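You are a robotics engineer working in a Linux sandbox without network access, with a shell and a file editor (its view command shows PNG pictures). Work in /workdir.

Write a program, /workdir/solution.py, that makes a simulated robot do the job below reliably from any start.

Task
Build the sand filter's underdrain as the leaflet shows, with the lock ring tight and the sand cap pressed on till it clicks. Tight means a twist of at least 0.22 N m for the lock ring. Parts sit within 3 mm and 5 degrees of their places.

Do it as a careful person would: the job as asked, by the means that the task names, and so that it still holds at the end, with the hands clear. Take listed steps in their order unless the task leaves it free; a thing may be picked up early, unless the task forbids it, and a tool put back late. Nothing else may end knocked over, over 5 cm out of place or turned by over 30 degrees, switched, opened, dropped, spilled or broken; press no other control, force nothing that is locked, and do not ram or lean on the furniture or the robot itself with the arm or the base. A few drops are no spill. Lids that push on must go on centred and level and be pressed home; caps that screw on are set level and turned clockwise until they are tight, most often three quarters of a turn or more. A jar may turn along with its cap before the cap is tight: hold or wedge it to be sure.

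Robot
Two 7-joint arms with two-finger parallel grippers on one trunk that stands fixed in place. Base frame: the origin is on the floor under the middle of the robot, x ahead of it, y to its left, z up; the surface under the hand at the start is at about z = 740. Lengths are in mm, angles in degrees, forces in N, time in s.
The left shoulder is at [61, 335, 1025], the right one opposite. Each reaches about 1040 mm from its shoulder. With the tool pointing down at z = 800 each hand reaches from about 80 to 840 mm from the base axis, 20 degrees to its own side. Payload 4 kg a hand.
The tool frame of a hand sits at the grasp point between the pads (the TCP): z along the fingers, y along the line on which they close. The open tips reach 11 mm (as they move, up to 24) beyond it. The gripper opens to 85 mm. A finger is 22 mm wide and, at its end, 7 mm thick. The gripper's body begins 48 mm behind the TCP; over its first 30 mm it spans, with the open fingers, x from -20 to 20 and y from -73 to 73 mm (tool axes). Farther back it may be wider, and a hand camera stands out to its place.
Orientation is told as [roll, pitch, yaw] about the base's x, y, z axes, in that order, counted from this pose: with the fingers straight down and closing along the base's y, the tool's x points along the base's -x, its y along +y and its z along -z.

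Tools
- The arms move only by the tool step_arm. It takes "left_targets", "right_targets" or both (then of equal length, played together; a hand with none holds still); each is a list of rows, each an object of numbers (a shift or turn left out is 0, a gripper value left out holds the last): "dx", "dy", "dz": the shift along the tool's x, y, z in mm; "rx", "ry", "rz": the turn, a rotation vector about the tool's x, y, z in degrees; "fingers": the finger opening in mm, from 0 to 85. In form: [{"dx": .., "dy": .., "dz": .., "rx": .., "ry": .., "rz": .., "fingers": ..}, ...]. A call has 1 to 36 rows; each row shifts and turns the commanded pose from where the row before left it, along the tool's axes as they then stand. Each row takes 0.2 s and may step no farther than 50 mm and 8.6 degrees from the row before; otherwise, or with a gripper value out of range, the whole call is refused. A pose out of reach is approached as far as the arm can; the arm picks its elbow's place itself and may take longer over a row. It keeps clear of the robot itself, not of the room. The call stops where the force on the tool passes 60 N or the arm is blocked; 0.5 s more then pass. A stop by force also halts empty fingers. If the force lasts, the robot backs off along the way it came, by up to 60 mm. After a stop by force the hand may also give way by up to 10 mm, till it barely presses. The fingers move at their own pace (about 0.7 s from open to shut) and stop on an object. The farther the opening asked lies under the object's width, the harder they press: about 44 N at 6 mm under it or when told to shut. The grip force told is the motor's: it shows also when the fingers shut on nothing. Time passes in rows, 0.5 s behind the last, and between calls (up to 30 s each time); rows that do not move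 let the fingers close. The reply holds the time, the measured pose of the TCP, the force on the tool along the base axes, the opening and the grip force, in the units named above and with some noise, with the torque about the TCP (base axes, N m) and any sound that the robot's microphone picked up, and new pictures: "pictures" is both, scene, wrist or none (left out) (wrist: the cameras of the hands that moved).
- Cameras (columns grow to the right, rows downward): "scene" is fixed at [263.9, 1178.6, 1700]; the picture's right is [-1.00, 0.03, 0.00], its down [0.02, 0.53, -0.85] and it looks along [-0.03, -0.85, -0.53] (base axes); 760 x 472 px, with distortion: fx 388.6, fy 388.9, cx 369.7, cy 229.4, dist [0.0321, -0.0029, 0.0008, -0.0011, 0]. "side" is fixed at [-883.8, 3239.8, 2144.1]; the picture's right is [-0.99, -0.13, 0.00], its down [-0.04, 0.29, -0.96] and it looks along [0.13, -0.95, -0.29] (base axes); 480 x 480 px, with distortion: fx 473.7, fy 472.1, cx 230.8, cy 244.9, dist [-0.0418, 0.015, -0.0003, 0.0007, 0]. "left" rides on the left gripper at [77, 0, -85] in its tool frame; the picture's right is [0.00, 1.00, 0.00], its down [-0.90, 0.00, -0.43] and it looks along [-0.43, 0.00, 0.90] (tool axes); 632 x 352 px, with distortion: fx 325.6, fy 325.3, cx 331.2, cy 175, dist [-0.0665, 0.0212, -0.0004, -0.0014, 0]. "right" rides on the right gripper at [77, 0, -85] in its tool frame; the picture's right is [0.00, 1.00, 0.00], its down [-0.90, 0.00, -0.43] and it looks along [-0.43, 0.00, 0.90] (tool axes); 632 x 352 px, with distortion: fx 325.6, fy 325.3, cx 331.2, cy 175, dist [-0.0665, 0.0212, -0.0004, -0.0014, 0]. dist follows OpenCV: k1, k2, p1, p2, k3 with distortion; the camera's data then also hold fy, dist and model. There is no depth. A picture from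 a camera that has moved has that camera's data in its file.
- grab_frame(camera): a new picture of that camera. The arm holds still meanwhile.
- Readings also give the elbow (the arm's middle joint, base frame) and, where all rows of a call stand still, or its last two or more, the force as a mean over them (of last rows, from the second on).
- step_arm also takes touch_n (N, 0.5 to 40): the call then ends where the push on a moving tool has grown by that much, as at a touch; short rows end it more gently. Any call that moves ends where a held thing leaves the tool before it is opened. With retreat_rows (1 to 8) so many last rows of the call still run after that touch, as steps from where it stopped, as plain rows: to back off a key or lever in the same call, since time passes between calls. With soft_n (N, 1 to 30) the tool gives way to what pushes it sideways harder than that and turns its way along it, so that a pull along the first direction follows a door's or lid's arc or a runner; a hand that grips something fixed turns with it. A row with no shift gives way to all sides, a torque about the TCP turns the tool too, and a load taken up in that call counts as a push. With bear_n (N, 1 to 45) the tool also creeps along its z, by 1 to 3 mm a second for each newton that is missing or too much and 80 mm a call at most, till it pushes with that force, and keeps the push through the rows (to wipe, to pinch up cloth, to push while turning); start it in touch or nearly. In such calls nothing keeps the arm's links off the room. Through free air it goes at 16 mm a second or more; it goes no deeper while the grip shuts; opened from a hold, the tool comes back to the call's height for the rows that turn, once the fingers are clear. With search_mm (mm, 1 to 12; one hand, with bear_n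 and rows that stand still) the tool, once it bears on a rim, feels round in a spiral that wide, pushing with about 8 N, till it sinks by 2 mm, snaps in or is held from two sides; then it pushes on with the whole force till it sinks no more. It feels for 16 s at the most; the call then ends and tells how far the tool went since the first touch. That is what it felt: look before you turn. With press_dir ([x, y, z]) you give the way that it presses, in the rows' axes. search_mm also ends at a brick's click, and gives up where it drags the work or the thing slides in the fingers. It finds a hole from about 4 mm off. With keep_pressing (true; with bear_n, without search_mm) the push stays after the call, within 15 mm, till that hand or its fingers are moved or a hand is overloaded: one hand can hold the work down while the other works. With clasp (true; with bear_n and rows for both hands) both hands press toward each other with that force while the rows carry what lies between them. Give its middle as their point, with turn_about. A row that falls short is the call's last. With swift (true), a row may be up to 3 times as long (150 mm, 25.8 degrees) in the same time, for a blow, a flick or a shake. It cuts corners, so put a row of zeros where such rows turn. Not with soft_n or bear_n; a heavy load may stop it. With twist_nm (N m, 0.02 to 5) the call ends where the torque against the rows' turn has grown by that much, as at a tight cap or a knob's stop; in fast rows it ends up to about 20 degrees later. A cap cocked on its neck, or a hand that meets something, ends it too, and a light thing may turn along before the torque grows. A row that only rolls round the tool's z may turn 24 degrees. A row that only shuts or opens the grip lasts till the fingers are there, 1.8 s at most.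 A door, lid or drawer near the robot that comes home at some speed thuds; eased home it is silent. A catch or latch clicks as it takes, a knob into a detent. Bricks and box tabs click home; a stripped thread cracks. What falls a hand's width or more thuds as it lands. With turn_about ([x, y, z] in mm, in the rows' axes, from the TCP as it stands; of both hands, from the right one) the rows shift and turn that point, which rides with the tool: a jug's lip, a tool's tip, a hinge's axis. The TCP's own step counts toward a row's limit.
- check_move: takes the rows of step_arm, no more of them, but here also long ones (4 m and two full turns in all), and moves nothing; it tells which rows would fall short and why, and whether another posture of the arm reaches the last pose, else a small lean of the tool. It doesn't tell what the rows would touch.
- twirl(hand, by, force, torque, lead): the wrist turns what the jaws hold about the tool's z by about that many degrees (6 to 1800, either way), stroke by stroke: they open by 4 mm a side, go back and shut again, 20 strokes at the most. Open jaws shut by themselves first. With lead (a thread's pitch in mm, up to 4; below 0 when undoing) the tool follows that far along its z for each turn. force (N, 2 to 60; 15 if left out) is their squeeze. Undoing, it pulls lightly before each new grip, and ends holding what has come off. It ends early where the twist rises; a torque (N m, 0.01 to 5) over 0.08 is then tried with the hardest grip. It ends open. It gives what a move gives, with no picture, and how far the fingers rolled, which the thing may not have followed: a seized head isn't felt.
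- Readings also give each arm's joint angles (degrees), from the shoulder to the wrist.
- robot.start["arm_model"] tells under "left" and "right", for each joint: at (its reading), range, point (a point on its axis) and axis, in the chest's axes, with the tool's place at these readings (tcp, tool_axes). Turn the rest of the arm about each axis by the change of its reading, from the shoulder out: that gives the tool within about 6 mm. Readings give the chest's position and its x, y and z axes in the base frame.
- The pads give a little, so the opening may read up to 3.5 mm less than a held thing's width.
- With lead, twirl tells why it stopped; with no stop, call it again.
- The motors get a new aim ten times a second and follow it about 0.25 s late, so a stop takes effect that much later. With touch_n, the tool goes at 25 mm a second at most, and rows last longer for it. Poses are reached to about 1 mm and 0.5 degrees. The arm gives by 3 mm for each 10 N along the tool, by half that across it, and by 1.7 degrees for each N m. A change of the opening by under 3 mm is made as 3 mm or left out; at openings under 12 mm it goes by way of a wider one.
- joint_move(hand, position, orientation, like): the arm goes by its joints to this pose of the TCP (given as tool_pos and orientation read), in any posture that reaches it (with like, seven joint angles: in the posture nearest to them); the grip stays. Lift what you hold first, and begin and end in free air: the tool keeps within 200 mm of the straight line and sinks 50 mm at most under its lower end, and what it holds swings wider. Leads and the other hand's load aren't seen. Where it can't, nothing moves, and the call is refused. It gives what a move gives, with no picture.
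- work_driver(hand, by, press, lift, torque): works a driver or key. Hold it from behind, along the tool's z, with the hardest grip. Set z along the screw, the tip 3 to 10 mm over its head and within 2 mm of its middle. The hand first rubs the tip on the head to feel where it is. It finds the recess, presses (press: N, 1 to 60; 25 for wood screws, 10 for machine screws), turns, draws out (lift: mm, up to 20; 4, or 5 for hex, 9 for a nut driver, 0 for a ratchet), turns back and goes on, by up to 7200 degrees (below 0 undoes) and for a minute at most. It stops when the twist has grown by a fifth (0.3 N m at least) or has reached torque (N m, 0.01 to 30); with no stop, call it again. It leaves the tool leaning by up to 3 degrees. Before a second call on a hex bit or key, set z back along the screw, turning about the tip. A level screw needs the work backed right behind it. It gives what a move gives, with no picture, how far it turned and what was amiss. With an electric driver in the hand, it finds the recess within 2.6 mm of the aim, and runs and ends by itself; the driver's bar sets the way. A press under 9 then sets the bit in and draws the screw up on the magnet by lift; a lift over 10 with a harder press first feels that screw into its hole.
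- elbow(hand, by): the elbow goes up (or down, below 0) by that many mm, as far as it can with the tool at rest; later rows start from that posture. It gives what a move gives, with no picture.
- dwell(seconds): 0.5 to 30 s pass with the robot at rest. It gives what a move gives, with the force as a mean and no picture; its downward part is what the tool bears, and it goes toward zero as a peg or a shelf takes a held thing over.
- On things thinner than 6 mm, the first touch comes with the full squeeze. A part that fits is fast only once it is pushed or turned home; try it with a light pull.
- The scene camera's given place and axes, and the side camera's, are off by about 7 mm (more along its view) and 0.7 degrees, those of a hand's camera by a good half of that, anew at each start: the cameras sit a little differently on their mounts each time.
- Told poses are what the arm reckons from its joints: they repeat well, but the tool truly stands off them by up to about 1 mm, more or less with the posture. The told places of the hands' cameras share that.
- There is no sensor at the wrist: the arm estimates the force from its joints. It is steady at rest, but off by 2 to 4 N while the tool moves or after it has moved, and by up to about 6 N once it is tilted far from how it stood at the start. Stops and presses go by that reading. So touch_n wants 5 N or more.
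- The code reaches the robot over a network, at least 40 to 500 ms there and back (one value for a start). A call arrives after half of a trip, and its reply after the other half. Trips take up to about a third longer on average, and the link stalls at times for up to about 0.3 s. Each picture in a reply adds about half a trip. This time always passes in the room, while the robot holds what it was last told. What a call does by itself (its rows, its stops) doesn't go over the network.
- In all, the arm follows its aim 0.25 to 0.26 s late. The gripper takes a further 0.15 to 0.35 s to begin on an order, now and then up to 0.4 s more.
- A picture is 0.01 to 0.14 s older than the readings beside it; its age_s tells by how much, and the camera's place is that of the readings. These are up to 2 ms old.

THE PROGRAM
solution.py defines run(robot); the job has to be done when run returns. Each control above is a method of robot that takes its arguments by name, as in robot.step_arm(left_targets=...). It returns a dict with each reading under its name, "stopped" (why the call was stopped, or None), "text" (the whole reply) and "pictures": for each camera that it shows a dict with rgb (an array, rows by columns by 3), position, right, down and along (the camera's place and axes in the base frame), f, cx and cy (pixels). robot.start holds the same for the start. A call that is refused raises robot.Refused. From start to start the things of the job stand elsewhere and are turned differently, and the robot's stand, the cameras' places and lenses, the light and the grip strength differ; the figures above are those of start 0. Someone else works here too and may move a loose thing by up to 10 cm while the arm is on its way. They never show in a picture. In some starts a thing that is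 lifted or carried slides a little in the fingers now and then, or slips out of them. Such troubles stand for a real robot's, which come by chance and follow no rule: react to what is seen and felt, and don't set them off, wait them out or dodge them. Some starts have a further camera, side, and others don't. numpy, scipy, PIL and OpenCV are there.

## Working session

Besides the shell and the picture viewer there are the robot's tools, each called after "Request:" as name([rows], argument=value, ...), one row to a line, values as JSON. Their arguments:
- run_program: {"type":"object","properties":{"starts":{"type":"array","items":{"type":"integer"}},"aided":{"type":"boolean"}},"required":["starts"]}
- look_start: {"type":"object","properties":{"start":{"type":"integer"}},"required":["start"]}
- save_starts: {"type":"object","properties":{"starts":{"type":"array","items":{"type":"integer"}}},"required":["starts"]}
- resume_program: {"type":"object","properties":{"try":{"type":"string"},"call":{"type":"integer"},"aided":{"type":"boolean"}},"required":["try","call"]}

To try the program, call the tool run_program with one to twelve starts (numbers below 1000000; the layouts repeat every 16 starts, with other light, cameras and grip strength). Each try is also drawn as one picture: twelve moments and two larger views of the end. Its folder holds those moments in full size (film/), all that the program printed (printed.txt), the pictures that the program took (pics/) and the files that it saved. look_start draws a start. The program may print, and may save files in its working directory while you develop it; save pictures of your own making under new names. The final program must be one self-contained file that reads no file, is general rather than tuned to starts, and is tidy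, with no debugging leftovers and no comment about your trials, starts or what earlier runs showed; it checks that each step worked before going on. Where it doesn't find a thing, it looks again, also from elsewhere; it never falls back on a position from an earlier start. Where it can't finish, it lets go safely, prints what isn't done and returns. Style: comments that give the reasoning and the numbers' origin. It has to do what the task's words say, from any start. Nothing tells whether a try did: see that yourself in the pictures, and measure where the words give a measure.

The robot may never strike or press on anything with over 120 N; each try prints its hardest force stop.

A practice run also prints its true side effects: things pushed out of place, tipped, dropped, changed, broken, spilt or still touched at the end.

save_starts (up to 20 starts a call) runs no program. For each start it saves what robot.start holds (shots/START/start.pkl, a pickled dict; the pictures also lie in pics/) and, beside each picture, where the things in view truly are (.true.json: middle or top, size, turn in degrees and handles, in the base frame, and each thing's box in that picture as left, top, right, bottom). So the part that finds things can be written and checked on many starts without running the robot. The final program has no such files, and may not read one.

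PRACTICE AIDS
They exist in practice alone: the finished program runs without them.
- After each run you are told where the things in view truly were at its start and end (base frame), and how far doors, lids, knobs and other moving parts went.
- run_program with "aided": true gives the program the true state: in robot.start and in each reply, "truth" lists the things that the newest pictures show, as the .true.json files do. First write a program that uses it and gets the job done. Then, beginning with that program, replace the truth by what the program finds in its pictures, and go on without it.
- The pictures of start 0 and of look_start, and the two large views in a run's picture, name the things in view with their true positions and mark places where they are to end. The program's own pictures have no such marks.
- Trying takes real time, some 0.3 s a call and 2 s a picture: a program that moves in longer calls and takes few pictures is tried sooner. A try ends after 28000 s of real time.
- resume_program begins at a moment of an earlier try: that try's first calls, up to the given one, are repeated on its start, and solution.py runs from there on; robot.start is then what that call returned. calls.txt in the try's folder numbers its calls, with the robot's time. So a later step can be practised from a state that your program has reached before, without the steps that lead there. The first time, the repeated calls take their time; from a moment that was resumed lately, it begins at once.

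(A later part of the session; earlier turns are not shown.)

```bash
cd /workdir; ls; wc -l src/*.py dev/*
```

```text
dev
pics
runs
shots
solution.py
src
start0
    91 src/10_geometry.py
    98 src/20_mesh.py
   115 src/30_parts.py
   329 src/40_vision.py
   224 src/50_arm.py
   173 src/60_world.py
    44 src/65_grasps.py
   235 src/70_hands.py
   429 src/80_job.py
    57 dev/base.py
     3 dev/build.sh
     1 dev/cal3r.npy
    34 dev/colstat.py
    72 dev/debug.py
     5 dev/ed.py
     3 dev/lg.sh
    40 dev/lib.py
     8 dev/m_a.py
     8 dev/m_b.py
    19 dev/m_c.py
     5 dev/m_prep.py
    60 dev/meas.py
    27 dev/meas1.py
    38 dev/meas2.py
    15 dev/mont.py
    27 dev/prof.py
    21 dev/rect.py
     9 dev/resume.sh
    20 dev/t_detect.py
  2210 total
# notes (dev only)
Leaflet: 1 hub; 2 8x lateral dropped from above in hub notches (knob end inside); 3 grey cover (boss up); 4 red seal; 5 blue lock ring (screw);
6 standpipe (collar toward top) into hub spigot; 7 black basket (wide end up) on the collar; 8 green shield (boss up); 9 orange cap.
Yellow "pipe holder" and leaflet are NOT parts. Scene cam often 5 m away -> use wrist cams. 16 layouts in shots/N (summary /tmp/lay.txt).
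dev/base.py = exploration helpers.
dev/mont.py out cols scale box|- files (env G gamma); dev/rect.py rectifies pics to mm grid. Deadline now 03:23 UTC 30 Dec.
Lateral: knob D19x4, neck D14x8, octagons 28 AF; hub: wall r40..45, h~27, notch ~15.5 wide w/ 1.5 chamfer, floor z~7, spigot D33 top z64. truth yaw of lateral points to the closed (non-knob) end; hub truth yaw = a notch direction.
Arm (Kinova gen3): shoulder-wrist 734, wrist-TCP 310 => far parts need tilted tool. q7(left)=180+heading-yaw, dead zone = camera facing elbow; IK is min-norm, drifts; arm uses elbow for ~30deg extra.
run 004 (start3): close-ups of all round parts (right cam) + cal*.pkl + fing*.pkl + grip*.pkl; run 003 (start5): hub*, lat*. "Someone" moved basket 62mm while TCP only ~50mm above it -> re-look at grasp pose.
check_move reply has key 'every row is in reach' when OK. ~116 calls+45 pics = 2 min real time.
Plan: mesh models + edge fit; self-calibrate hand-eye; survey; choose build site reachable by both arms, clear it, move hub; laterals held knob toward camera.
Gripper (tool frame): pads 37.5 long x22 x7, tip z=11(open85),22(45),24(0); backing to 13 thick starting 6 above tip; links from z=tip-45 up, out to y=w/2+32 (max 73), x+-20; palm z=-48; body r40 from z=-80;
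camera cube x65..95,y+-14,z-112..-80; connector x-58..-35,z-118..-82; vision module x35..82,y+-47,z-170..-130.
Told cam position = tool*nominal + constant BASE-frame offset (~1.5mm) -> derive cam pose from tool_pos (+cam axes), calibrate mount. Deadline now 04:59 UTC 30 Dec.
Source is split in src/NN_*.py, concatenated by dev/build.sh into solution.py
Measured (dev/meas*.py): hub R45, wall ri40, notch floor z7, teeth top 24.3, halfwidth 7.5, chamfer 1.7x3, floor z4, spigot r16 (thread 16.4 from z~32), bore top r14.4, H64.
lateral (centre 0): knob -50..-46 r9.25; neck ..-38.3 r7; collar ..-32; tube r12.3; end 42.5..50; seated centre 84.1 from hub axis (+-0.7).
cover r17.5..44.2 rim h3, boss r25.8 h13.5; lock r17.4..27.8 h16; seal r17.5..25 h7.5; shield r13..29 rim1.5 boss r17.7 from z3.5 to 12; cap r16.5 h15.5 cone to r6.4 at 22.6; basket bottom r~19, ring r25..28.5 z22..32; pipe r10..12.5 h175 collar r16.3 z113..116
```

```bash
cd /workdir; cat src/80_job.py
```

```text
# ---------------------------------------------------------------------------
# The job.
# ---------------------------------------------------------------------------

STAR = 134.0                                    # from the hub's axis to the laterals' ends
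WEDGE = 108.0                                   # from the hub's axis to where the laterals are held back
LEAD = 3.0                                      # the lock ring's travel in one turn
TIGHT = 0.38                                    # N m: the 0.22 asked for, and ample for the reading's error of 0.07


def slots(hub):
    """The laterals' poses round a hub: knob inside the wall, collar outside, lying on the table."""
    return [hub @ pose(level(a) * (STAR - 50) + Z * 14, turn(Z * a) @ turn(Y * 90)) for a in range(0, 360, 45)]


def slot_tool(slot):
    """The tool pose that holds a lateral in a slot, with the camera over the hub."""
    return pose(slot[:3, 3] + Z * (tip_reach(LATERAL.width) - 11), tool_axes(heading(slot[:3, 2])))


class Job(Hands):
    def __init__(self, robot):
        super().__init__(robot)
        self.site = None                        # the hub's pose for the building
        self.tight = self.clicked = False

    def loose(self, *kinds):
        return [t for t in self.world.things if not t.built_in and t.kind in (kinds or PARTS)]

    def in_star(self, thing, centre):
        """In the way of a lateral or, if it is tall, of the hand that brings one."""
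        spare = 45 if thing.cloud[:, 2].max() > self.world.table + 40 else 12
        return np.linalg.norm(thing.cloud[:, :2] - centre[:2], axis=1).min() < STAR + spare

    def choose_site(self):
        """A place that both hands reach, with room for the laterals and the fewest things to be cleared off it."""
        world, hub = self.world, self.world.one(HUB)
        fixed = [t for t in world.things if t.kind not in PARTS]
        places = [np.array([x, y, world.table]) for x in range(380, 640, 10) for y in range(-200, 201, 10)]
        best = np.inf, None
        for place in places:
            # The highest that a hand gets is over the pipe's top, or holding the pipe over the hub.
            top = pose(place + Z * 270, DOWN)
            short = max(STAR + 10 - world.room_on_table(place), *(norm(arm.wrist(top)) - FARTHEST + 15 for arm in self.arms))
            if short > 40 or any(self.in_star(t, place) for t in fixed):
                continue
            cost = max(short, 0) + norm(place - hub.pose[:3, 3]) / 1000 + abs(place[0] - 500) / 500 + abs(place[1]) / 500
            for thing in self.loose():
                if thing is not hub and self.in_star(thing, place):
                    under_hub = thing_clearance(HUB, pose(place), thing.cloud) < 15
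                    cost += 2 if thing.kind is PIPE else 0.3 if thing.kind is LATERAL and not under_hub else 1
            if cost < best[0]:
                best = cost, place
        if best[1] is None:
            raise Setback("there is no room to build")
        # The last joint can't turn the camera toward the elbow, so no notch should point straight away from it.
        self.site = min((pose(best[1], turn(Z * yaw)) for yaw in range(0, 45, 3)),
                        key=lambda site: max(abs(self.left.twist(slot_tool(slot))) for slot in slots(site)))
        log('SITE', best[0], self.site[:3, 3], heading(self.site[:3, 0]), [round(self.left.twist(slot_tool(s))) for s in slots(self.site)]) #D

    def can_put(self, arm, thing, grip, at, points, gap):
        tool = at @ inverse(grip)
        return (arm.reaches(tool, 10) and arm.reaches(viewpoint(tool)) and abs(arm.twist(tool)) < 150
                and thing_clearance(thing.kind, at, points) >= gap
                and clearance(arm, tool, thing.kind.width + 14, points) >= gap / 2)

    def free_spot(self, arm, thing, grip):
        """The nearest pose off the site where a thing can be set down, and taken again from straight above."""
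        world, points = self.world, self.world.obstacles(but=[thing])
        places = [np.array([x, y, world.table]) for x in range(300, 801, 20) for y in range(-600, 601, 20)]
        places = [p for p in places if world.room_on_table(p) > thing.kind.size + 10 and norm(p - self.site[:3, 3]) > STAR]
        places.sort(key=lambda p: norm(p - thing.middle))
        yaw = heading(thing.axis if thing.tilt > 20 else thing.pose[:3, 0])
        for gap in (35, 20, 10):
            for place in places:
                near = points[np.abs(points[:, :2] - place[:2]).max(1) < 300]
                if np.linalg.norm(near[:, :2] - place[:2], axis=1).min(initial=300) < thing.kind.radius + gap:
                    continue
                for spin in (0, 30, -30, 60, -60, 90, -90, 135, -135, 180):
                    there = Thing(thing.kind, thing.kind.resting(place, thing.kind.tilts[0], yaw + spin))
                    again = next(grasps(there, world.table))[1]
                    if (not self.in_star(there, self.site[:3, 3] + unit(place - self.site[:3, 3]) * 15)
                            and self.can_put(arm, thing, grip, there.pose, near, gap)
                            and arm.reaches(again, 25) and (thing.tilt < 20 or abs(arm.twist(again)) < 140)):
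                        return there.pose
        raise Setback("there is no room to set the %s down" % thing.kind.name)

    def any_grasp(self, thing):
        grasp = self.best_grasp(thing)
        if grasp is None:
            raise Setback("the fingers can't get at the %s" % thing.kind.name)
        return grasp

    def relocate(self, thing):
        arm = self.pick(thing, self.any_grasp(thing))
        log('RELOCATE') #D
        self.set_down(arm, self.free_spot(arm, thing, arm.grip))

    def place_hub(self):
        hub = self.world.one(HUB)
        if self.site is None:
            self.choose_site()
        for thing in self.loose():
            if thing is not hub and self.in_star(thing, self.site[:3, 3]):
                if thing.kind is not LATERAL or thing_clearance(HUB, self.site, thing.cloud) < 12:
                    return self.relocate(thing)
        arm = self.pick(hub, self.any_grasp(hub))
        points = self.world.obstacles(but=[hub])
        poses = sorted((self.site @ pose(rotation=turn(Z * a)) for a in range(0, 360, 45)),
                       key=lambda p: norm(turn_vector(p[:3, :3] @ hub.pose[:3, :3].T)))
        poses = [p for p in poses if self.can_put(arm, hub, arm.grip, p, points, 8)]
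        self.set_down(arm, poses[0] if poses else self.free_spot(arm, hub, arm.grip))
        hub.built_in = bool(poses) and not hub.doubt and norm(hub.pose[:3, 3] - self.site[:3, 3]) < 10

    def built(self, kind):
        return next((t for t in self.world.all(kind) if t.built_in), None)

    def refit(self, pictures, thing, kind=None):
        """Refit one built-in part, or a feature of it, and move all that is built in along with it."""
        kind, others = kind or thing.kind, self.world.others(thing)
        fit = refine(pictures, kind, thing.pose, others=others, reaches=(5, 3, 2, 1.5, 1.5))
        if fit.support < 0.6 and kind is thing.kind:
            start = slide(pictures[0], kind, thing.pose, evidence(pictures[0], kind), 110)[1]
            fit = max(fit, refine(pictures, kind, start, others=others), key=lambda f: f.support)
        change = fit.pose @ inverse(thing.pose)
        log('   refit', kind.name, fit.support, fit.share, fit.pose[:3, 3], 'moved', fit.pose[:3, 3] - thing.pose[:3, 3], heading(change[:3, 0])) #D
        if fit.support < 0.5:
            raise Setback("the %s isn't where it was" % kind.name)
        for other in self.world.things:
            if other.built_in:
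                other.pose = change @ other.pose

    def find_hub(self, pictures):
        """The hub slides easily, so it is looked for each time, by the parts of it that still show."""
        hub = self.world.one(HUB)
        self.refit(pictures, self.built(LOCK) or self.built(COVER) or hub)
        if self.built(COVER) and not self.built(LOCK):
            self.refit(pictures, hub, MOUTH)    # the cover has a millimetre of play
        return hub

    def find_laterals(self, pictures):
        """Refit the laterals under the cover, and from their necks the hub's turn. Returns those that were seen."""
        hub, laterals, seen = self.world.one(HUB), self.world.all(LATERAL), []
        spokes = np.array([level(a) * r + Z * 20 for a in range(0, 360, 45) for r in range(60, 130, 8)])

        def white(yaw):
            points = carry(hub.pose, spokes @ turn(Z * yaw).T)
            return sum(np.isin(p.class_at(p.project(points)), (WHITE, GREY)).sum() for p in pictures)

        yaws = np.arange(-22.5, 22.5, 1.5)
        counts = np.array([white(yaw) for yaw in yaws])
        yaw = heading(sum(level(8 * a) for a in yaws[counts > 0.7 * counts.max()])) / 8
        hub.pose = hub.pose @ pose(rotation=turn(Z * yaw))
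        for lateral, slot in zip(laterals, slots(hub.pose)):
            lateral.pose = slot
        for lateral in laterals:
            fit = refine(pictures, LATERAL, lateral.pose, others=self.world.others(lateral), reaches=(6, 4, 3, 2, 1.5))
            if fit.support > 0.65 and fit.share > 0.6:
                lateral.pose = fit.pose
                seen.append(lateral)
        if seen:
            necks = [heading(carry(inverse(hub.pose) @ t.pose, Z * -42)) for t in seen]
            hub.pose = hub.pose @ pose(rotation=turn(Z * np.median(wrap(np.array(necks), 45))))
        log('   laterals', len(seen), heading(hub.pose[:3, 0]), [np.round(self.off_slot(t)[1:], 1) for t in seen]) #D
        return seen

    def off_slot(self, lateral):
        """The slot nearest to a lateral, and how many mm and degrees it lies off that."""
        slot = min(slots(self.world.one(HUB).pose), key=lambda s: norm(s[:3, 3] - lateral.middle))
        return slot, norm(lateral.middle - slot[:3, 3]), wrap(heading(lateral.axis) - heading(slot[:3, 2]))

    def add_lateral(self):
        world, hub = self.world, self.world.one(HUB)
        free = [n for n, slot in enumerate(slots(hub.pose))
                if not any(t.built_in and norm(t.middle - slot[:3, 3]) < 20 for t in world.all(LATERAL))]

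        def blockers(n):
            slot = slots(hub.pose)[n]
            return [t for t in self.loose() if thing_clearance(LATERAL, slot, t.cloud) < 6
                    or clearance(self.left, slot_tool(slot), LATERAL.width + 14, t.cloud) < 6]

        options = []
        for lateral in self.loose(LATERAL):
            for arm in self.arms:
                grasp = self.best_grasp(lateral, [arm], max_lean=0)
                for n in free if grasp else ():
                    tool = slot_tool(slots(hub.pose)[n])
                    if arm.reaches(viewpoint(tool)) and abs(arm.twist(tool)) < 168 and blockers(n) in ([], [lateral]):
                        cost = (grasp.cost + abs(arm.twist(tool) - arm.twist(grasp.tool)) / 60
                                - 30 * self.in_star(lateral, hub.middle))
                        options.append((cost, lateral, grasp, n))
        if not options:
            in_the_way = [t for n in free for t in blockers(n)]
            return self.relocate((in_the_way + self.loose(LATERAL))[0])
        _, lateral, grasp, n = min(options, key=lambda option: option[0])
        arm = self.pick(lateral, grasp)
        log('INSERT', n, 'twist', arm.twist(slot_tool(slots(hub.pose)[n]))) #D
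        self.travel(arm, shifted(slot_tool(slots(hub.pose)[n]), Z * 40))
        picture = arm.look()
        self.check_grip(arm, picture)
        slot = slots(self.find_hub([picture]).pose)[n]
        tool, out = slot @ inverse(arm.grip), slot[:3, 2]
        # The collar passes the wall first, 1.5 mm out; then it is moved in, so that the knob clears the wall too.
        arm.settle(shifted(tool, Z * 26 + out * 1.5))
        down = shifted(arm.aim, -Z * 9)
        stop = arm.follow(straight(arm.aim, down, 4) + [shifted(down, out * -1.7)] * 2, touch_n=7)
        log('   mid', stop, (lateral.middle - slot[:3, 3]) @ slot[:3, :3]) #D
        if not stop:
            self.lower(arm, 22)
        log('   down', (lateral.middle - slot[:3, 3]) @ slot[:3, :3], arm.force, arm.joints) #D
        if lateral.middle[2] > slot[2, 3] + 3:
            raise Setback("a lateral didn't go into its notch")
        lateral.built_in = True
        self.let_go(arm)
        picture = arm.look()
        slot = slots(self.find_hub([picture]).pose)[n]
        fit = refine([picture], LATERAL, slot, others=world.others(lateral))
        log('   seated', fit.support, fit.share, (fit.pose[:3, 3] - slot[:3, 3]) @ slot[:3, :3], angle_between(fit.pose[:3, 2], slot[:3, 2])) #D
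        lateral.pose = fit.pose

    def line_up(self, arm, twist):
        """Look at the spigot or the pipe from just beside the held part. Returns the frame at its top."""
        kind, post = arm.held.kind, self.built(PIPE) or self.built(HUB)
        top = carry(post.pose, Z * post.kind.length)
        yaw = min(range(0, 360, 10), key=lambda a: abs(arm.twist(pose(top, tool_axes(a))) - twist))
        self.travel(arm, pose(top + level(yaw) * (kind.radius + 18) + Z * 22, turn(Z * yaw)) @ inverse(arm.grip))
        picture = arm.look()
        self.check_grip(arm, picture)
        if post.kind is HUB:
            self.find_hub([picture])
        else:
            self.find_pipe([picture])
        return pose(carry(post.pose, Z * post.kind.length), swing(Z, post.axis) @ turn(Z * yaw))

    def find_pipe(self, pictures):
        """The pipe may lean a little in the bore."""
        pipe = self.built(PIPE)
        fit = refine(pictures, PIPE, pipe.pose, (3, 3, 0, 1, 1, 0), others=self.world.others(pipe), reaches=(8, 5, 3, 2, 1.5))
        log('   pipe', fit.support, fit.share, fit.pose[:3, 3] - self.world.one(HUB).pose[:3, 3], fit.pose[:3, 2] * 175) #D
        if fit.support < 0.5:
            raise Setback("the standpipe isn't where it was")
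        pipe.pose = fit.pose

    def hook_seal(self, arm, top):
        """The inner finger fills the seal's hole, so the seal has to drop the last 22 mm. It only drops if no
        part of it lies on the rim: its far side is hooked over the spigot, drawn up against it, and levelled."""
        def at(out, up, tilt):
            return top @ pose((0, out, up), turn(X * -tilt)) @ inverse(arm.grip)

        # A tilt of 12 degrees puts the far side 3 mm under the rim and the near side 4 mm over it.
        arm.settle(at(2, 9, 12))
        self.expect(arm.go(at(2, 0.5, 12), 4, touch_n=7))
        self.expect(arm.go(at(-1.2, 0.5, 12)))
        arm.follow([at(-0.9, -0.5, 8), at(-0.6, -1.5, 4), at(-0.3, -2.2, 2), at(-0.2, -3.5, 1)], touch_n=6)

    def thread_on(self, arm):
        """Lower the held part over the spigot or the pipe, or the pipe into the spigot, as far as it goes."""
        thing, kind = arm.held, arm.held.kind
        for _ in range(3):
            top = self.line_up(arm, -140 if kind is LOCK else np.clip(arm.twist(arm.tool), -100, 100))
            if kind is SEAL:
                return self.hook_seal(arm, top)
            arm.settle(top @ pose(Z * 5) @ inverse(arm.grip))
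            self.lower(arm, 75)
            log('   lowered', carry(inverse(top), thing.pose[:3, 3]), 'height', thing.pose[2, 3] - self.world.table, 'seat', kind.seat, arm.force) #D
            if thing.pose[2, 3] < top[2, 3] - 3:
                return None
            self.expect(arm.nudge(Z * 15))
        raise Setback("the %s doesn't go on" % kind.name)

    def wedge(self, arm):
        """Stand the other hand's shut fingers between two laterals, leaning clear of this hand as it rolls."""
        world, hub, helper = self.world, self.world.one(HUB), self.other(arm)
        things = world.obstacles()
        hand = box_cloud(hand_boxes(LOCK.width + 10), 30)
        swept = np.vstack([carry(arm.tool @ pose(rotation=turn(Z * a)), hand) for a in range(0, 360, 20)])
        body = box_cloud(hand_boxes(0)[2:], 200)
        best = np.inf, None
        for between in np.arange(22.5, 360, 45):
            out = hub.pose[:3, :3] @ level(between)
            side = angle_between(out, level(heading(helper.shoulder - hub.middle)) + helper.sign * Y)
            for lean in (30, 40) if side < 90 else ():
                for yaw in range(0, 360, 20):
                    axes = turn(np.cross(Z, out) * lean) @ tool_axes(yaw)
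                    tool = pose(hub.pose[:3, 3] + out * WEDGE + Z * 11 - axes[:, 2] * tip_reach(0), axes)
                    way = (tool, backed(tool, 30), backed(tool, 60))
                    if all(helper.reaches(p, 5) and abs(helper.twist(p)) < 150 for p in way):
                        gap = min(carry(tool, body)[:, 2].min() - world.table, clearance(helper, tool, 0, swept) - 10,
                                  *(clearance(helper, p, 0, things) for p in way))
                        if gap > 4:
                            best = min(best, (side / 10 + lean / 10 - min(gap, 14), tool), key=lambda b: b[0])
        if best[1] is None:
            raise Setback("there is no room to hold the hub")
        log('WEDGE', best[0], best[1][:3, 3] - hub.pose[:3, 3], to_rpy(best[1][:3, :3]), helper.twist(best[1])) #D
        self.travel(helper, backed(best[1], 60), fingers=0)
        self.expect(helper.go(best[1], 15, touch_n=8))
        helper.rest()
        return helper

    def tighten(self):
        """Screw the lock ring down in strokes while the other hand holds the star back and feels the twist."""
        hub, ring = self.built(HUB), self.built(LOCK)
        arm = self.use(self.working)

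        def over_ring(yaw):
            return pose(ring.pose[:3, 3] + Z * (LOCK.tips + tip_reach(LOCK.width)), tool_axes(yaw))

        yaw = min(range(0, 360, 10), key=lambda a: abs(arm.twist(over_ring(a)) + 140))
        self.travel(arm, viewpoint(over_ring(yaw)), fingers=LOCK.width + 12)
        picture = arm.look()
        self.find_hub([picture])
        self.find_laterals([picture])
        self.expect(arm.follow(straight(arm.aim, backed(over_ring(yaw), 30)) + straight(backed(over_ring(yaw), 30), over_ring(yaw), 15), touch_n=8))
        arm.settle(over_ring(yaw), 0.6)
        helper = self.wedge(arm)
        lever, idle = carry(helper.tool, Z * 18) - hub.pose[:3, 3], helper.force
        for _ in range(8):
            arm.set_fingers(LOCK.width - 11)
            if arm.opening < LOCK.width - 6:
                raise Setback("the fingers didn't close on the lock ring")
            arm.nudge(-Z * 1.5)                 # about 3 N, to keep the thread in touch
            room, start, stop = arm.room_to_roll(1), arm.tool, None
            # The ring's height is known to about 0.5 mm, so the last 1.2 mm are turned slowly.
            fast = np.clip((ring.pose[2, 3] - self.world.table - LOCK.seat - 1.2) / LEAD * 360, 0, room)
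            if fast:
                stop = arm.roll(fast, lead=LEAD, twist_nm=0.5)
            if not stop and fast < room:
                stop = arm.roll(room - fast, 1.5, LEAD, twist_nm=0.25)
            turned = heading((inverse(start) @ arm.tool)[:3, 0]) % 360
            ring.pose = shifted(ring.pose, -Z * LEAD * turned / 360)
            log('   stroke', room, fast, turned, stop, ring.pose[2, 3] - self.world.table, arm.tool[:3, 3]) #D
            # A stop by torque lets the arm go slack, so the twist is built up again in plain steps.
            for step in range(1, 21) if stop else ():
                self.expect(arm.roll(1))
                helper.read(arm.reply)
                twist = np.cross(helper.force - idle, lever)[2] / 1000
                log('   twist', twist, arm.reply[arm.side + '_torque'][2]) #D
                if twist > TIGHT:
                    self.tight = True
                    self.expect(arm.roll(-step))
                    break
            if self.tight:
                break
            arm.set_fingers(LOCK.width + 11)
            self.expect(arm.go(pose((*arm.tool[:2, 3], over_ring(0)[2, 3]), tool_axes(lean_and_yaw(arm.tool[:3, :3])[1]))))
            self.expect(arm.roll(-arm.room_to_roll(-1)))
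        self.expect(helper.go(backed(helper.aim, 70)))
        self.park(helper)
        if not self.tight:
            raise Setback("the lock ring doesn't get tight")
        # The laterals have 6 degrees of play and trail when the hub turns. Turned on till all
        # of them trail, and then back by half of the 7 degrees that take up the play, they point straight out.
        arm.roll(12, 3)
        arm.roll(-3.7, 1)
        ring.pose = pose((*arm.tool[:2, 3], self.world.table + LOCK.seat))
        arm.held = ring
        arm.grip = inverse(arm.tool) @ ring.pose
        self.let_go(arm)
        picture = arm.look()
        self.find_hub([picture])
        self.find_laterals([picture])
        truth('lateral', 'filter hub', 'lock') #D

    def add_part(self, thing):
        grasp = self.best_grasp(thing, max_lean=0)
        if grasp is None:
            return self.relocate(thing)
        arm = self.pick(thing, grasp)
        self.thread_on(arm)
        if thing.kind is LOCK:
            arm.nudge(-Z * 1.5)
            height = thing.pose[2, 3]
            self.expect(arm.roll(120, lead=LEAD))
        thing.built_in = True
        self.let_go(arm)
        hub = self.built(HUB)
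        if thing.kind is SEAL:
            thing.pose = shifted(hub.pose, Z * SEAL.seat)
        picture = arm.look()
        fit = refine([picture], thing.kind, thing.pose, FREE, others=self.world.others(thing))
        log('   seated', fit.support, fit.share, fit.pose[:3, 3] - hub.pose[:3, 3], angle_between(fit.pose[:3, 2], Z)) #D
        truth(thing.kind.name, 'filter hub') #D

    def press_cap(self):
        arm, cap = self.use(self.working), self.built(CAP)
        top = carry(cap.pose, Z * CAP.length)
        tool = pose(top + Z * tip_reach(0), tool_axes(lean_and_yaw(arm.aim[:3, :3])[1]))
        self.travel(arm, backed(tool, 12), fingers=0)
        arm.settle(backed(tool, 8), 0.6)
        self.lower(arm, 25)
        for push in (15, 25, 35, 45):
            arm.follow([arm.aim] * 8, bear_n=push)
            log('   press', push, arm.tool[2, 3] - tip_reach(0) - self.world.table, arm.force, arm.sounds) #D
        self.clicked = True
        arm.go(viewpoint(arm.aim))
        arm.look()
        truth('cap', 'pipe', 'shield', 'basket', 'hub') #D

    def next_step(self):
        if self.world.missing():
            return self.search()
        if self.loose(HUB):
            return self.place_hub()
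        if self.loose(LATERAL):
            return self.add_lateral()
        if self.built(LOCK) and not self.tight:
            return self.tighten()
        if self.loose():
            return self.add_part(min(self.loose(), key=lambda t: PARTS.index(t.kind)))
        return self.press_cap()

    def recover(self):
        arm = self.working
        if arm.held is not None:
            raise RuntimeError("holding")
        arm.go(backed(arm.aim, 60))
        self.look(arm)

    def build(self, until=None):
        setbacks = 0
        while self.loose(*until) and setbacks < 5:
            try:
                self.next_step()
            except Setback as why:
                log('SETBACK', why) #D
                setbacks += 1
                self.recover()
```

```bash
cd /workdir; cat src/10_geometry.py src/20_mesh.py src/30_parts.py
```

```text
import re
from collections import namedtuple

import numpy as np
import cv2
from scipy.optimize import least_squares
from scipy.spatial import ConvexHull


# ---------------------------------------------------------------------------
# Geometry. Lengths are in mm, angles in degrees, poses are 4 x 4 matrices.
# ---------------------------------------------------------------------------

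X, Y, Z = np.eye(3)
DOWN = np.diag([-1.0, 1.0, -1.0])       # tool axes at orientation [0, 0, 0]


def norm(v):
    return float(np.linalg.norm(v))


def unit(v):
    return np.asarray(v, float) / max(norm(v), 1e-12)


def wrap(angle, period=360.0):
    return (angle + period / 2) % period - period / 2


def turn(vector):
    """Rotation matrix of a rotation vector."""
    return cv2.Rodrigues(np.radians(np.asarray(vector, float)))[0]


def turn_vector(rotation):
    return np.degrees(cv2.Rodrigues(np.ascontiguousarray(rotation))[0].ravel())


def angle_between(a, b):
    return float(np.degrees(np.arctan2(norm(np.cross(a, b)), np.dot(a, b))))


def swing(a, b):
    """The shortest rotation that takes direction a to direction b."""
    return turn(unit(np.cross(a, b)) * angle_between(a, b))


def heading(v):
    return float(np.degrees(np.arctan2(v[1], v[0])))


def level(angle):
    """The level unit vector with this heading."""
    return np.array([np.cos(np.radians(angle)), np.sin(np.radians(angle)), 0.0])


def pose(position=(0, 0, 0), rotation=np.eye(3)):
    result = np.eye(4)
    result[:3, :3], result[:3, 3] = rotation, position
    return result


def inverse(p):
    return pose(-p[:3, :3].T @ p[:3, 3], p[:3, :3].T)


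def carry(p, points):
    """Points given in the frame p, told in p's parent frame."""
    return np.asarray(points, float) @ p[:3, :3].T + p[:3, 3]


def shifted(p, by):
    return pose(p[:3, 3] + by, p[:3, :3])


def blend(a, b, share):
    """The pose that lies this share of the way from a to b."""
    vector = turn_vector(b[:3, :3] @ a[:3, :3].T)
    return pose(a[:3, 3] + share * (b[:3, 3] - a[:3, 3]), turn(share * vector) @ a[:3, :3])


def from_rpy(roll, pitch, yaw):
    return turn(Z * yaw) @ turn(Y * pitch) @ turn(X * roll) @ DOWN


def to_rpy(rotation):
    m = rotation @ DOWN
    angles = np.arctan2(m[2, 1], m[2, 2]), -np.arcsin(np.clip(m[2, 0], -1, 1)), np.arctan2(m[1, 0], m[0, 0])
    return [float(a) for a in np.degrees(angles)]


# ---------------------------------------------------------------------------
# Shapes: triangle meshes whose edges can be matched against a picture.
# ---------------------------------------------------------------------------

def lathe(profile, sides=40):
    """A solid turned about z from a closed, counter-clockwise (radius, z) outline."""
    angles = (np.arange(sides) + 0.5) * 2 * np.pi / sides
    points = np.array([[r * np.cos(a), r * np.sin(a), z] for r, z in profile for a in angles])
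    faces = []
    for i in range(len(profile)):
        j = (i + 1) % len(profile)
        for k in range(sides):
            m = (k + 1) % sides
            a, b, c, d = i * sides + k, i * sides + m, j * sides + m, j * sides + k
            if profile[i][0] > 0:
                faces.append((a, b, c))
            if profile[j][0] > 0:
                faces.append((a, c, d))
    return points, np.array(faces)


def rod(radius, start, end, sides=24):
    return lathe([(0, start), (radius, start), (radius, end), (0, end)], sides)


def hull(points):
    points = np.array(points, float)
    solid = ConvexHull(points)
    faces = solid.simplices.copy()
    a, b, c = (points[faces[:, i]] for i in range(3))
    inward = np.sum(np.cross(b - a, c - a) * solid.equations[:, :3], 1) < 0
    faces[inward] = faces[inward, ::-1]
    return points, faces


def box(xs, ys, zs):
    return hull([(x, y, z) for x in xs for y in ys for z in zs])


class Mesh:
    """A union of solids, with the two faces that meet at each edge."""

    def __init__(self, *solids):
        starts = np.cumsum([0] + [len(points) for points, _ in solids])
        self.points = np.vstack([points for points, _ in solids])
        self.faces = np.vstack([faces + start for (_, faces), start in zip(solids, starts)])
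        a, b, c = (self.points[self.faces[:, i]] for i in range(3))
        self.normals = np.cross(b - a, c - a)
        self.normals /= np.linalg.norm(self.normals, axis=1, keepdims=True)
        owner = {(f[i], f[(i + 1) % 3]): n for n, f in enumerate(self.faces.tolist()) for i in range(3)}
        pairs = np.array([(i, j, n, owner[j, i]) for (i, j), n in owner.items() if i < j and (j, i) in owner])
        bend = np.sum(self.normals[pairs[:, 2]] * self.normals[pairs[:, 3]], 1)
        real = bend < 0.9999
        self.edges, self.sides = pairs[real, :2], pairs[real, 2:]
        self.sharp = bend[real] < 0.5          # a bend over 60 degrees shows in the shading

    def cloud(self, spacing):
        """Points about spacing apart all over the surface."""
        points = []
        for a, b, c in self.points[self.faces]:
            n = int(max(norm(b - a), norm(c - a), norm(c - b)) / spacing) + 1
            u, v = np.triu_indices(n + 1)
            points.append(a + np.outer(u / n, b - a) + np.outer(1 - v / n, c - a))
        points = np.vstack(points)
        # Of the points in each cell the outermost is kept, so that the cloud is no smaller than the thing.
        points = points[np.argsort(-np.linalg.norm(points - points.mean(0), axis=1))]
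        return points[np.unique(np.round(points / spacing), axis=0, return_index=True)[1]]

    def facing(self, eye):
        return np.sum(self.normals * (eye - self.points[self.faces[:, 0]]), 1) > 1e-6

    def outline(self, eye, spacing):
        """Points and directions along the edges that may show from eye, and which of them are contours."""
        front = self.facing(eye)[self.sides]
        contour = front[:, 0] != front[:, 1]
        use = contour | (self.sharp & front[:, 0])
        a, b = self.points[self.edges[use, 0]], self.points[self.edges[use, 1]]
        length = np.linalg.norm(b - a, axis=1)
        counts = np.maximum(1, np.round(length / spacing)).astype(int)
        edge = np.repeat(np.arange(len(a)), counts)
        along = (np.arange(len(edge)) - (np.cumsum(counts) - counts)[edge] + 0.5) / counts[edge]
        return a[edge] + along[:, None] * (b - a)[edge], ((b - a) / length[:, None])[edge], contour[use][edge]

    def hides(self, eye, points, slack=1.0):
        """Which points lie more than slack behind this mesh, seen from eye."""
        corners = self.points[self.faces[self.facing(eye)]] - eye
        corners = corners[np.abs(np.linalg.det(corners)) > 1e-3]
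        rays = points - eye
        if not len(corners) or not len(rays):
            return np.zeros(len(rays), bool)
        # A ray passes through a triangle if it is a positive mix of its corners,
        # and ends behind it if the mix adds up to more than 1.
        solve = np.linalg.inv(corners.transpose(0, 2, 1)).astype(np.float32)
        mix = (solve.reshape(-1, 3) @ rays.T.astype(np.float32)).reshape(len(corners), 3, -1)
        behind = mix.sum(1) > 1 + slack / np.linalg.norm(rays, axis=1)
        return ((mix.min(1) >= 0) & behind).any(0)


# ---------------------------------------------------------------------------
# The parts. Sizes were measured in close pictures. Each has its axis along z;
# z = 0 is the face that goes on first, for a lateral its middle (knob at -50).
# ---------------------------------------------------------------------------

def hub_mesh():
    """A dish with eight notches, 15 wide and chamfered, round a threaded spigot."""
    solids = [lathe([(0, 0), (45, 0), (45, 7), (40, 7), (40, 4), (0, 4)], 48),
              lathe([(0, 4), (16.2, 4), (16.5, 40), (16.5, 61), (16, 64), (14.05, 64), (0, 5)], 32)]
    for notch in range(0, 360, 45):
        corners = []
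        for z, half_gap in ((5, 7.5), (21.4, 7.5), (24.3, 9.2)):
            for radius, steps in ((44.9, 4), (40, 2)):
                gap = np.degrees(np.arcsin(half_gap / radius))
                corners += [radius * level(notch + a) + z * Z for a in np.linspace(gap, 45 - gap, steps)]
        solids.append(hull(corners))
    return Mesh(*solids)


def lateral_mesh():
    """Knob, neck, slotted tube and two octagons, 28 across their flats."""
    corner = 14 / np.cos(np.pi / 8)
    return Mesh(rod(9.25, -50, -46), rod(7, -46.5, -38), rod(corner, -38.3, -32, 8),
                rod(12.3, -32.5, 43), rod(corner, 42.5, 50, 8))


def leaflet_mesh():
    """An A3 board leaning back on a stand; the origin is the middle of its lower edge."""
    board = [(x + back, y, z) for x, z in ((0, 1), (139, 263)) for y in (-210, 210) for back in (0, 3)]
    stand = [(x, y, z) for x, z in ((6, 0), (193, 0), (193, 4), (125, 225)) for y in (-205, 205)]
    return Mesh(hull(board), hull(stand))


class Kind:
    """A sort of thing.

    tilts: the angles of its axis from upright at which it can rest, the usual one first.
    width, tips: its width between the pads, and how far down it the finger tips go.
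    seat: its height over the table when it is built in."""

    def __init__(self, name, colour, mesh, tilts, period=0, width=0.0, tips=0.0, seat=0.0, aside=0.0):
        self.name, self.colour, self.mesh, self.tilts = name, colour, mesh, tilts
        self.width, self.tips, self.seat, self.aside = width, tips, seat, aside
        self.period = period                    # degrees after which it looks the same; 0 if round
        low, high = mesh.points.min(0), mesh.points.max(0)
        self.middle = (low + high) / 2
        self.length = high[2] - low[2]
        self.radius = float(np.hypot(mesh.points[:, 0], mesh.points[:, 1]).max())
        self.size = float(np.linalg.norm(mesh.points - self.middle, axis=1).max())
        self.cloud = mesh.cloud(12 if self.size > 100 else 5)

    def resting(self, place, tilt, yaw):
        """Its pose with its middle over place, resting at place's height."""
        rotation = turn(Z * yaw) @ turn(Y * tilt)
        position = place - rotation @ self.middle
        position[2] = place[2] - (self.mesh.points @ rotation[2]).min()
        return pose(position, rotation)


def ring(*profile, sides=40):
    return Mesh(lathe(profile, sides))


WHITE, GREY, BLACK, RED, ORANGE, YELLOW, GREEN, BLUE, TEAL, HIDDEN = range(10)
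HUB = Kind("filter hub", BLACK, hub_mesh(), (0, 180, 119), 45, width=32.5, tips=36)
LATERAL = Kind("slotted lateral", WHITE, lateral_mesh(), (90, 180), 45, width=24.6)
COVER = Kind("hub cover", GREY, ring(
    (17.5, 0), (44.3, 0), (44.3, 3.2), (25.8, 5.5), (25.8, 13.5), (17.5, 13.5)),
    (0, 180), width=51.6, tips=6.3, seat=24.3)
SEAL = Kind("sealing ring", RED, ring((17.5, 0), (25, 0), (25, 7.5), (17.5, 7.5)),
            (0, 90), width=11, tips=1.5, seat=37.8, aside=19.1)
LOCK = Kind("lock ring", BLUE, ring((17.4, 0), (27.8, 0), (27.8, 16), (17.4, 16)),
            (0, 90), width=55.6, tips=3, seat=46)
PIPE = Kind("standpipe", WHITE, ring(
    (10, 0), (12.5, 0), (12.5, 113), (16.3, 113), (16.3, 116), (12.5, 116), (12.5, 175), (10, 175), sides=32),
    (0, 88, 180), width=25, tips=132, seat=4)
BASKET = Kind("diffuser basket", BLACK, ring(
    (13.3, 0), (19, 0), (19, 3), (27.5, 22), (28.6, 22), (28.6, 32), (25.2, 32), (25.2, 22), (16.5, 3), (13.3, 3)),
    (0, 180, 66, 90), width=57.2, tips=16, seat=120)
SHIELD = Kind("diffuser shield", GREEN, ring((13.2, 0), (29, 0), (29, 2), (17.7, 4), (17.7, 12), (13.2, 12)),
              (0, 180), width=35.4, tips=4.8, seat=152)
CAP = Kind("sand cap", ORANGE, ring(
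    (13, 0), (16.5, 0), (16.5, 16), (6.4, 22.8), (0, 22.8), (0, 14), (13, 14), sides=32),
    (0, 90, 146, 180), width=33, tips=3, seat=165)
HOLDER = Kind("pipe holder", YELLOW, ring((0, 0), (36, 0), (36, 5), (20, 5), (20, 26), (14, 26), (14, 5), (0, 5)), (0,))
LEAFLET = Kind("leaflet", WHITE, leaflet_mesh(), (0,), 360)
MOUTH = Kind("spigot's mouth", BLACK, Mesh(rod(14.05, 63.9, 64, 64)), (0,))
PARTS = (HUB, LATERAL, COVER, SEAL, LOCK, PIPE, BASKET, SHIELD, CAP)      # in the leaflet's order


class Thing:
    """A thing on the table, as last seen."""

    def __init__(self, kind, at):
        self.kind, self.pose = kind, at
        self.built_in = False
        self.doubt = 0.0                        # how far it may lie from its pose

    @property
    def middle(self):
        return carry(self.pose, self.kind.middle)

    @property
    def axis(self):
        return self.pose[:3, 2]

    @property
    def cloud(self):
        return carry(self.pose, self.kind.cloud)

    @property
    def tilt(self):
        return angle_between(self.axis, Z)
```

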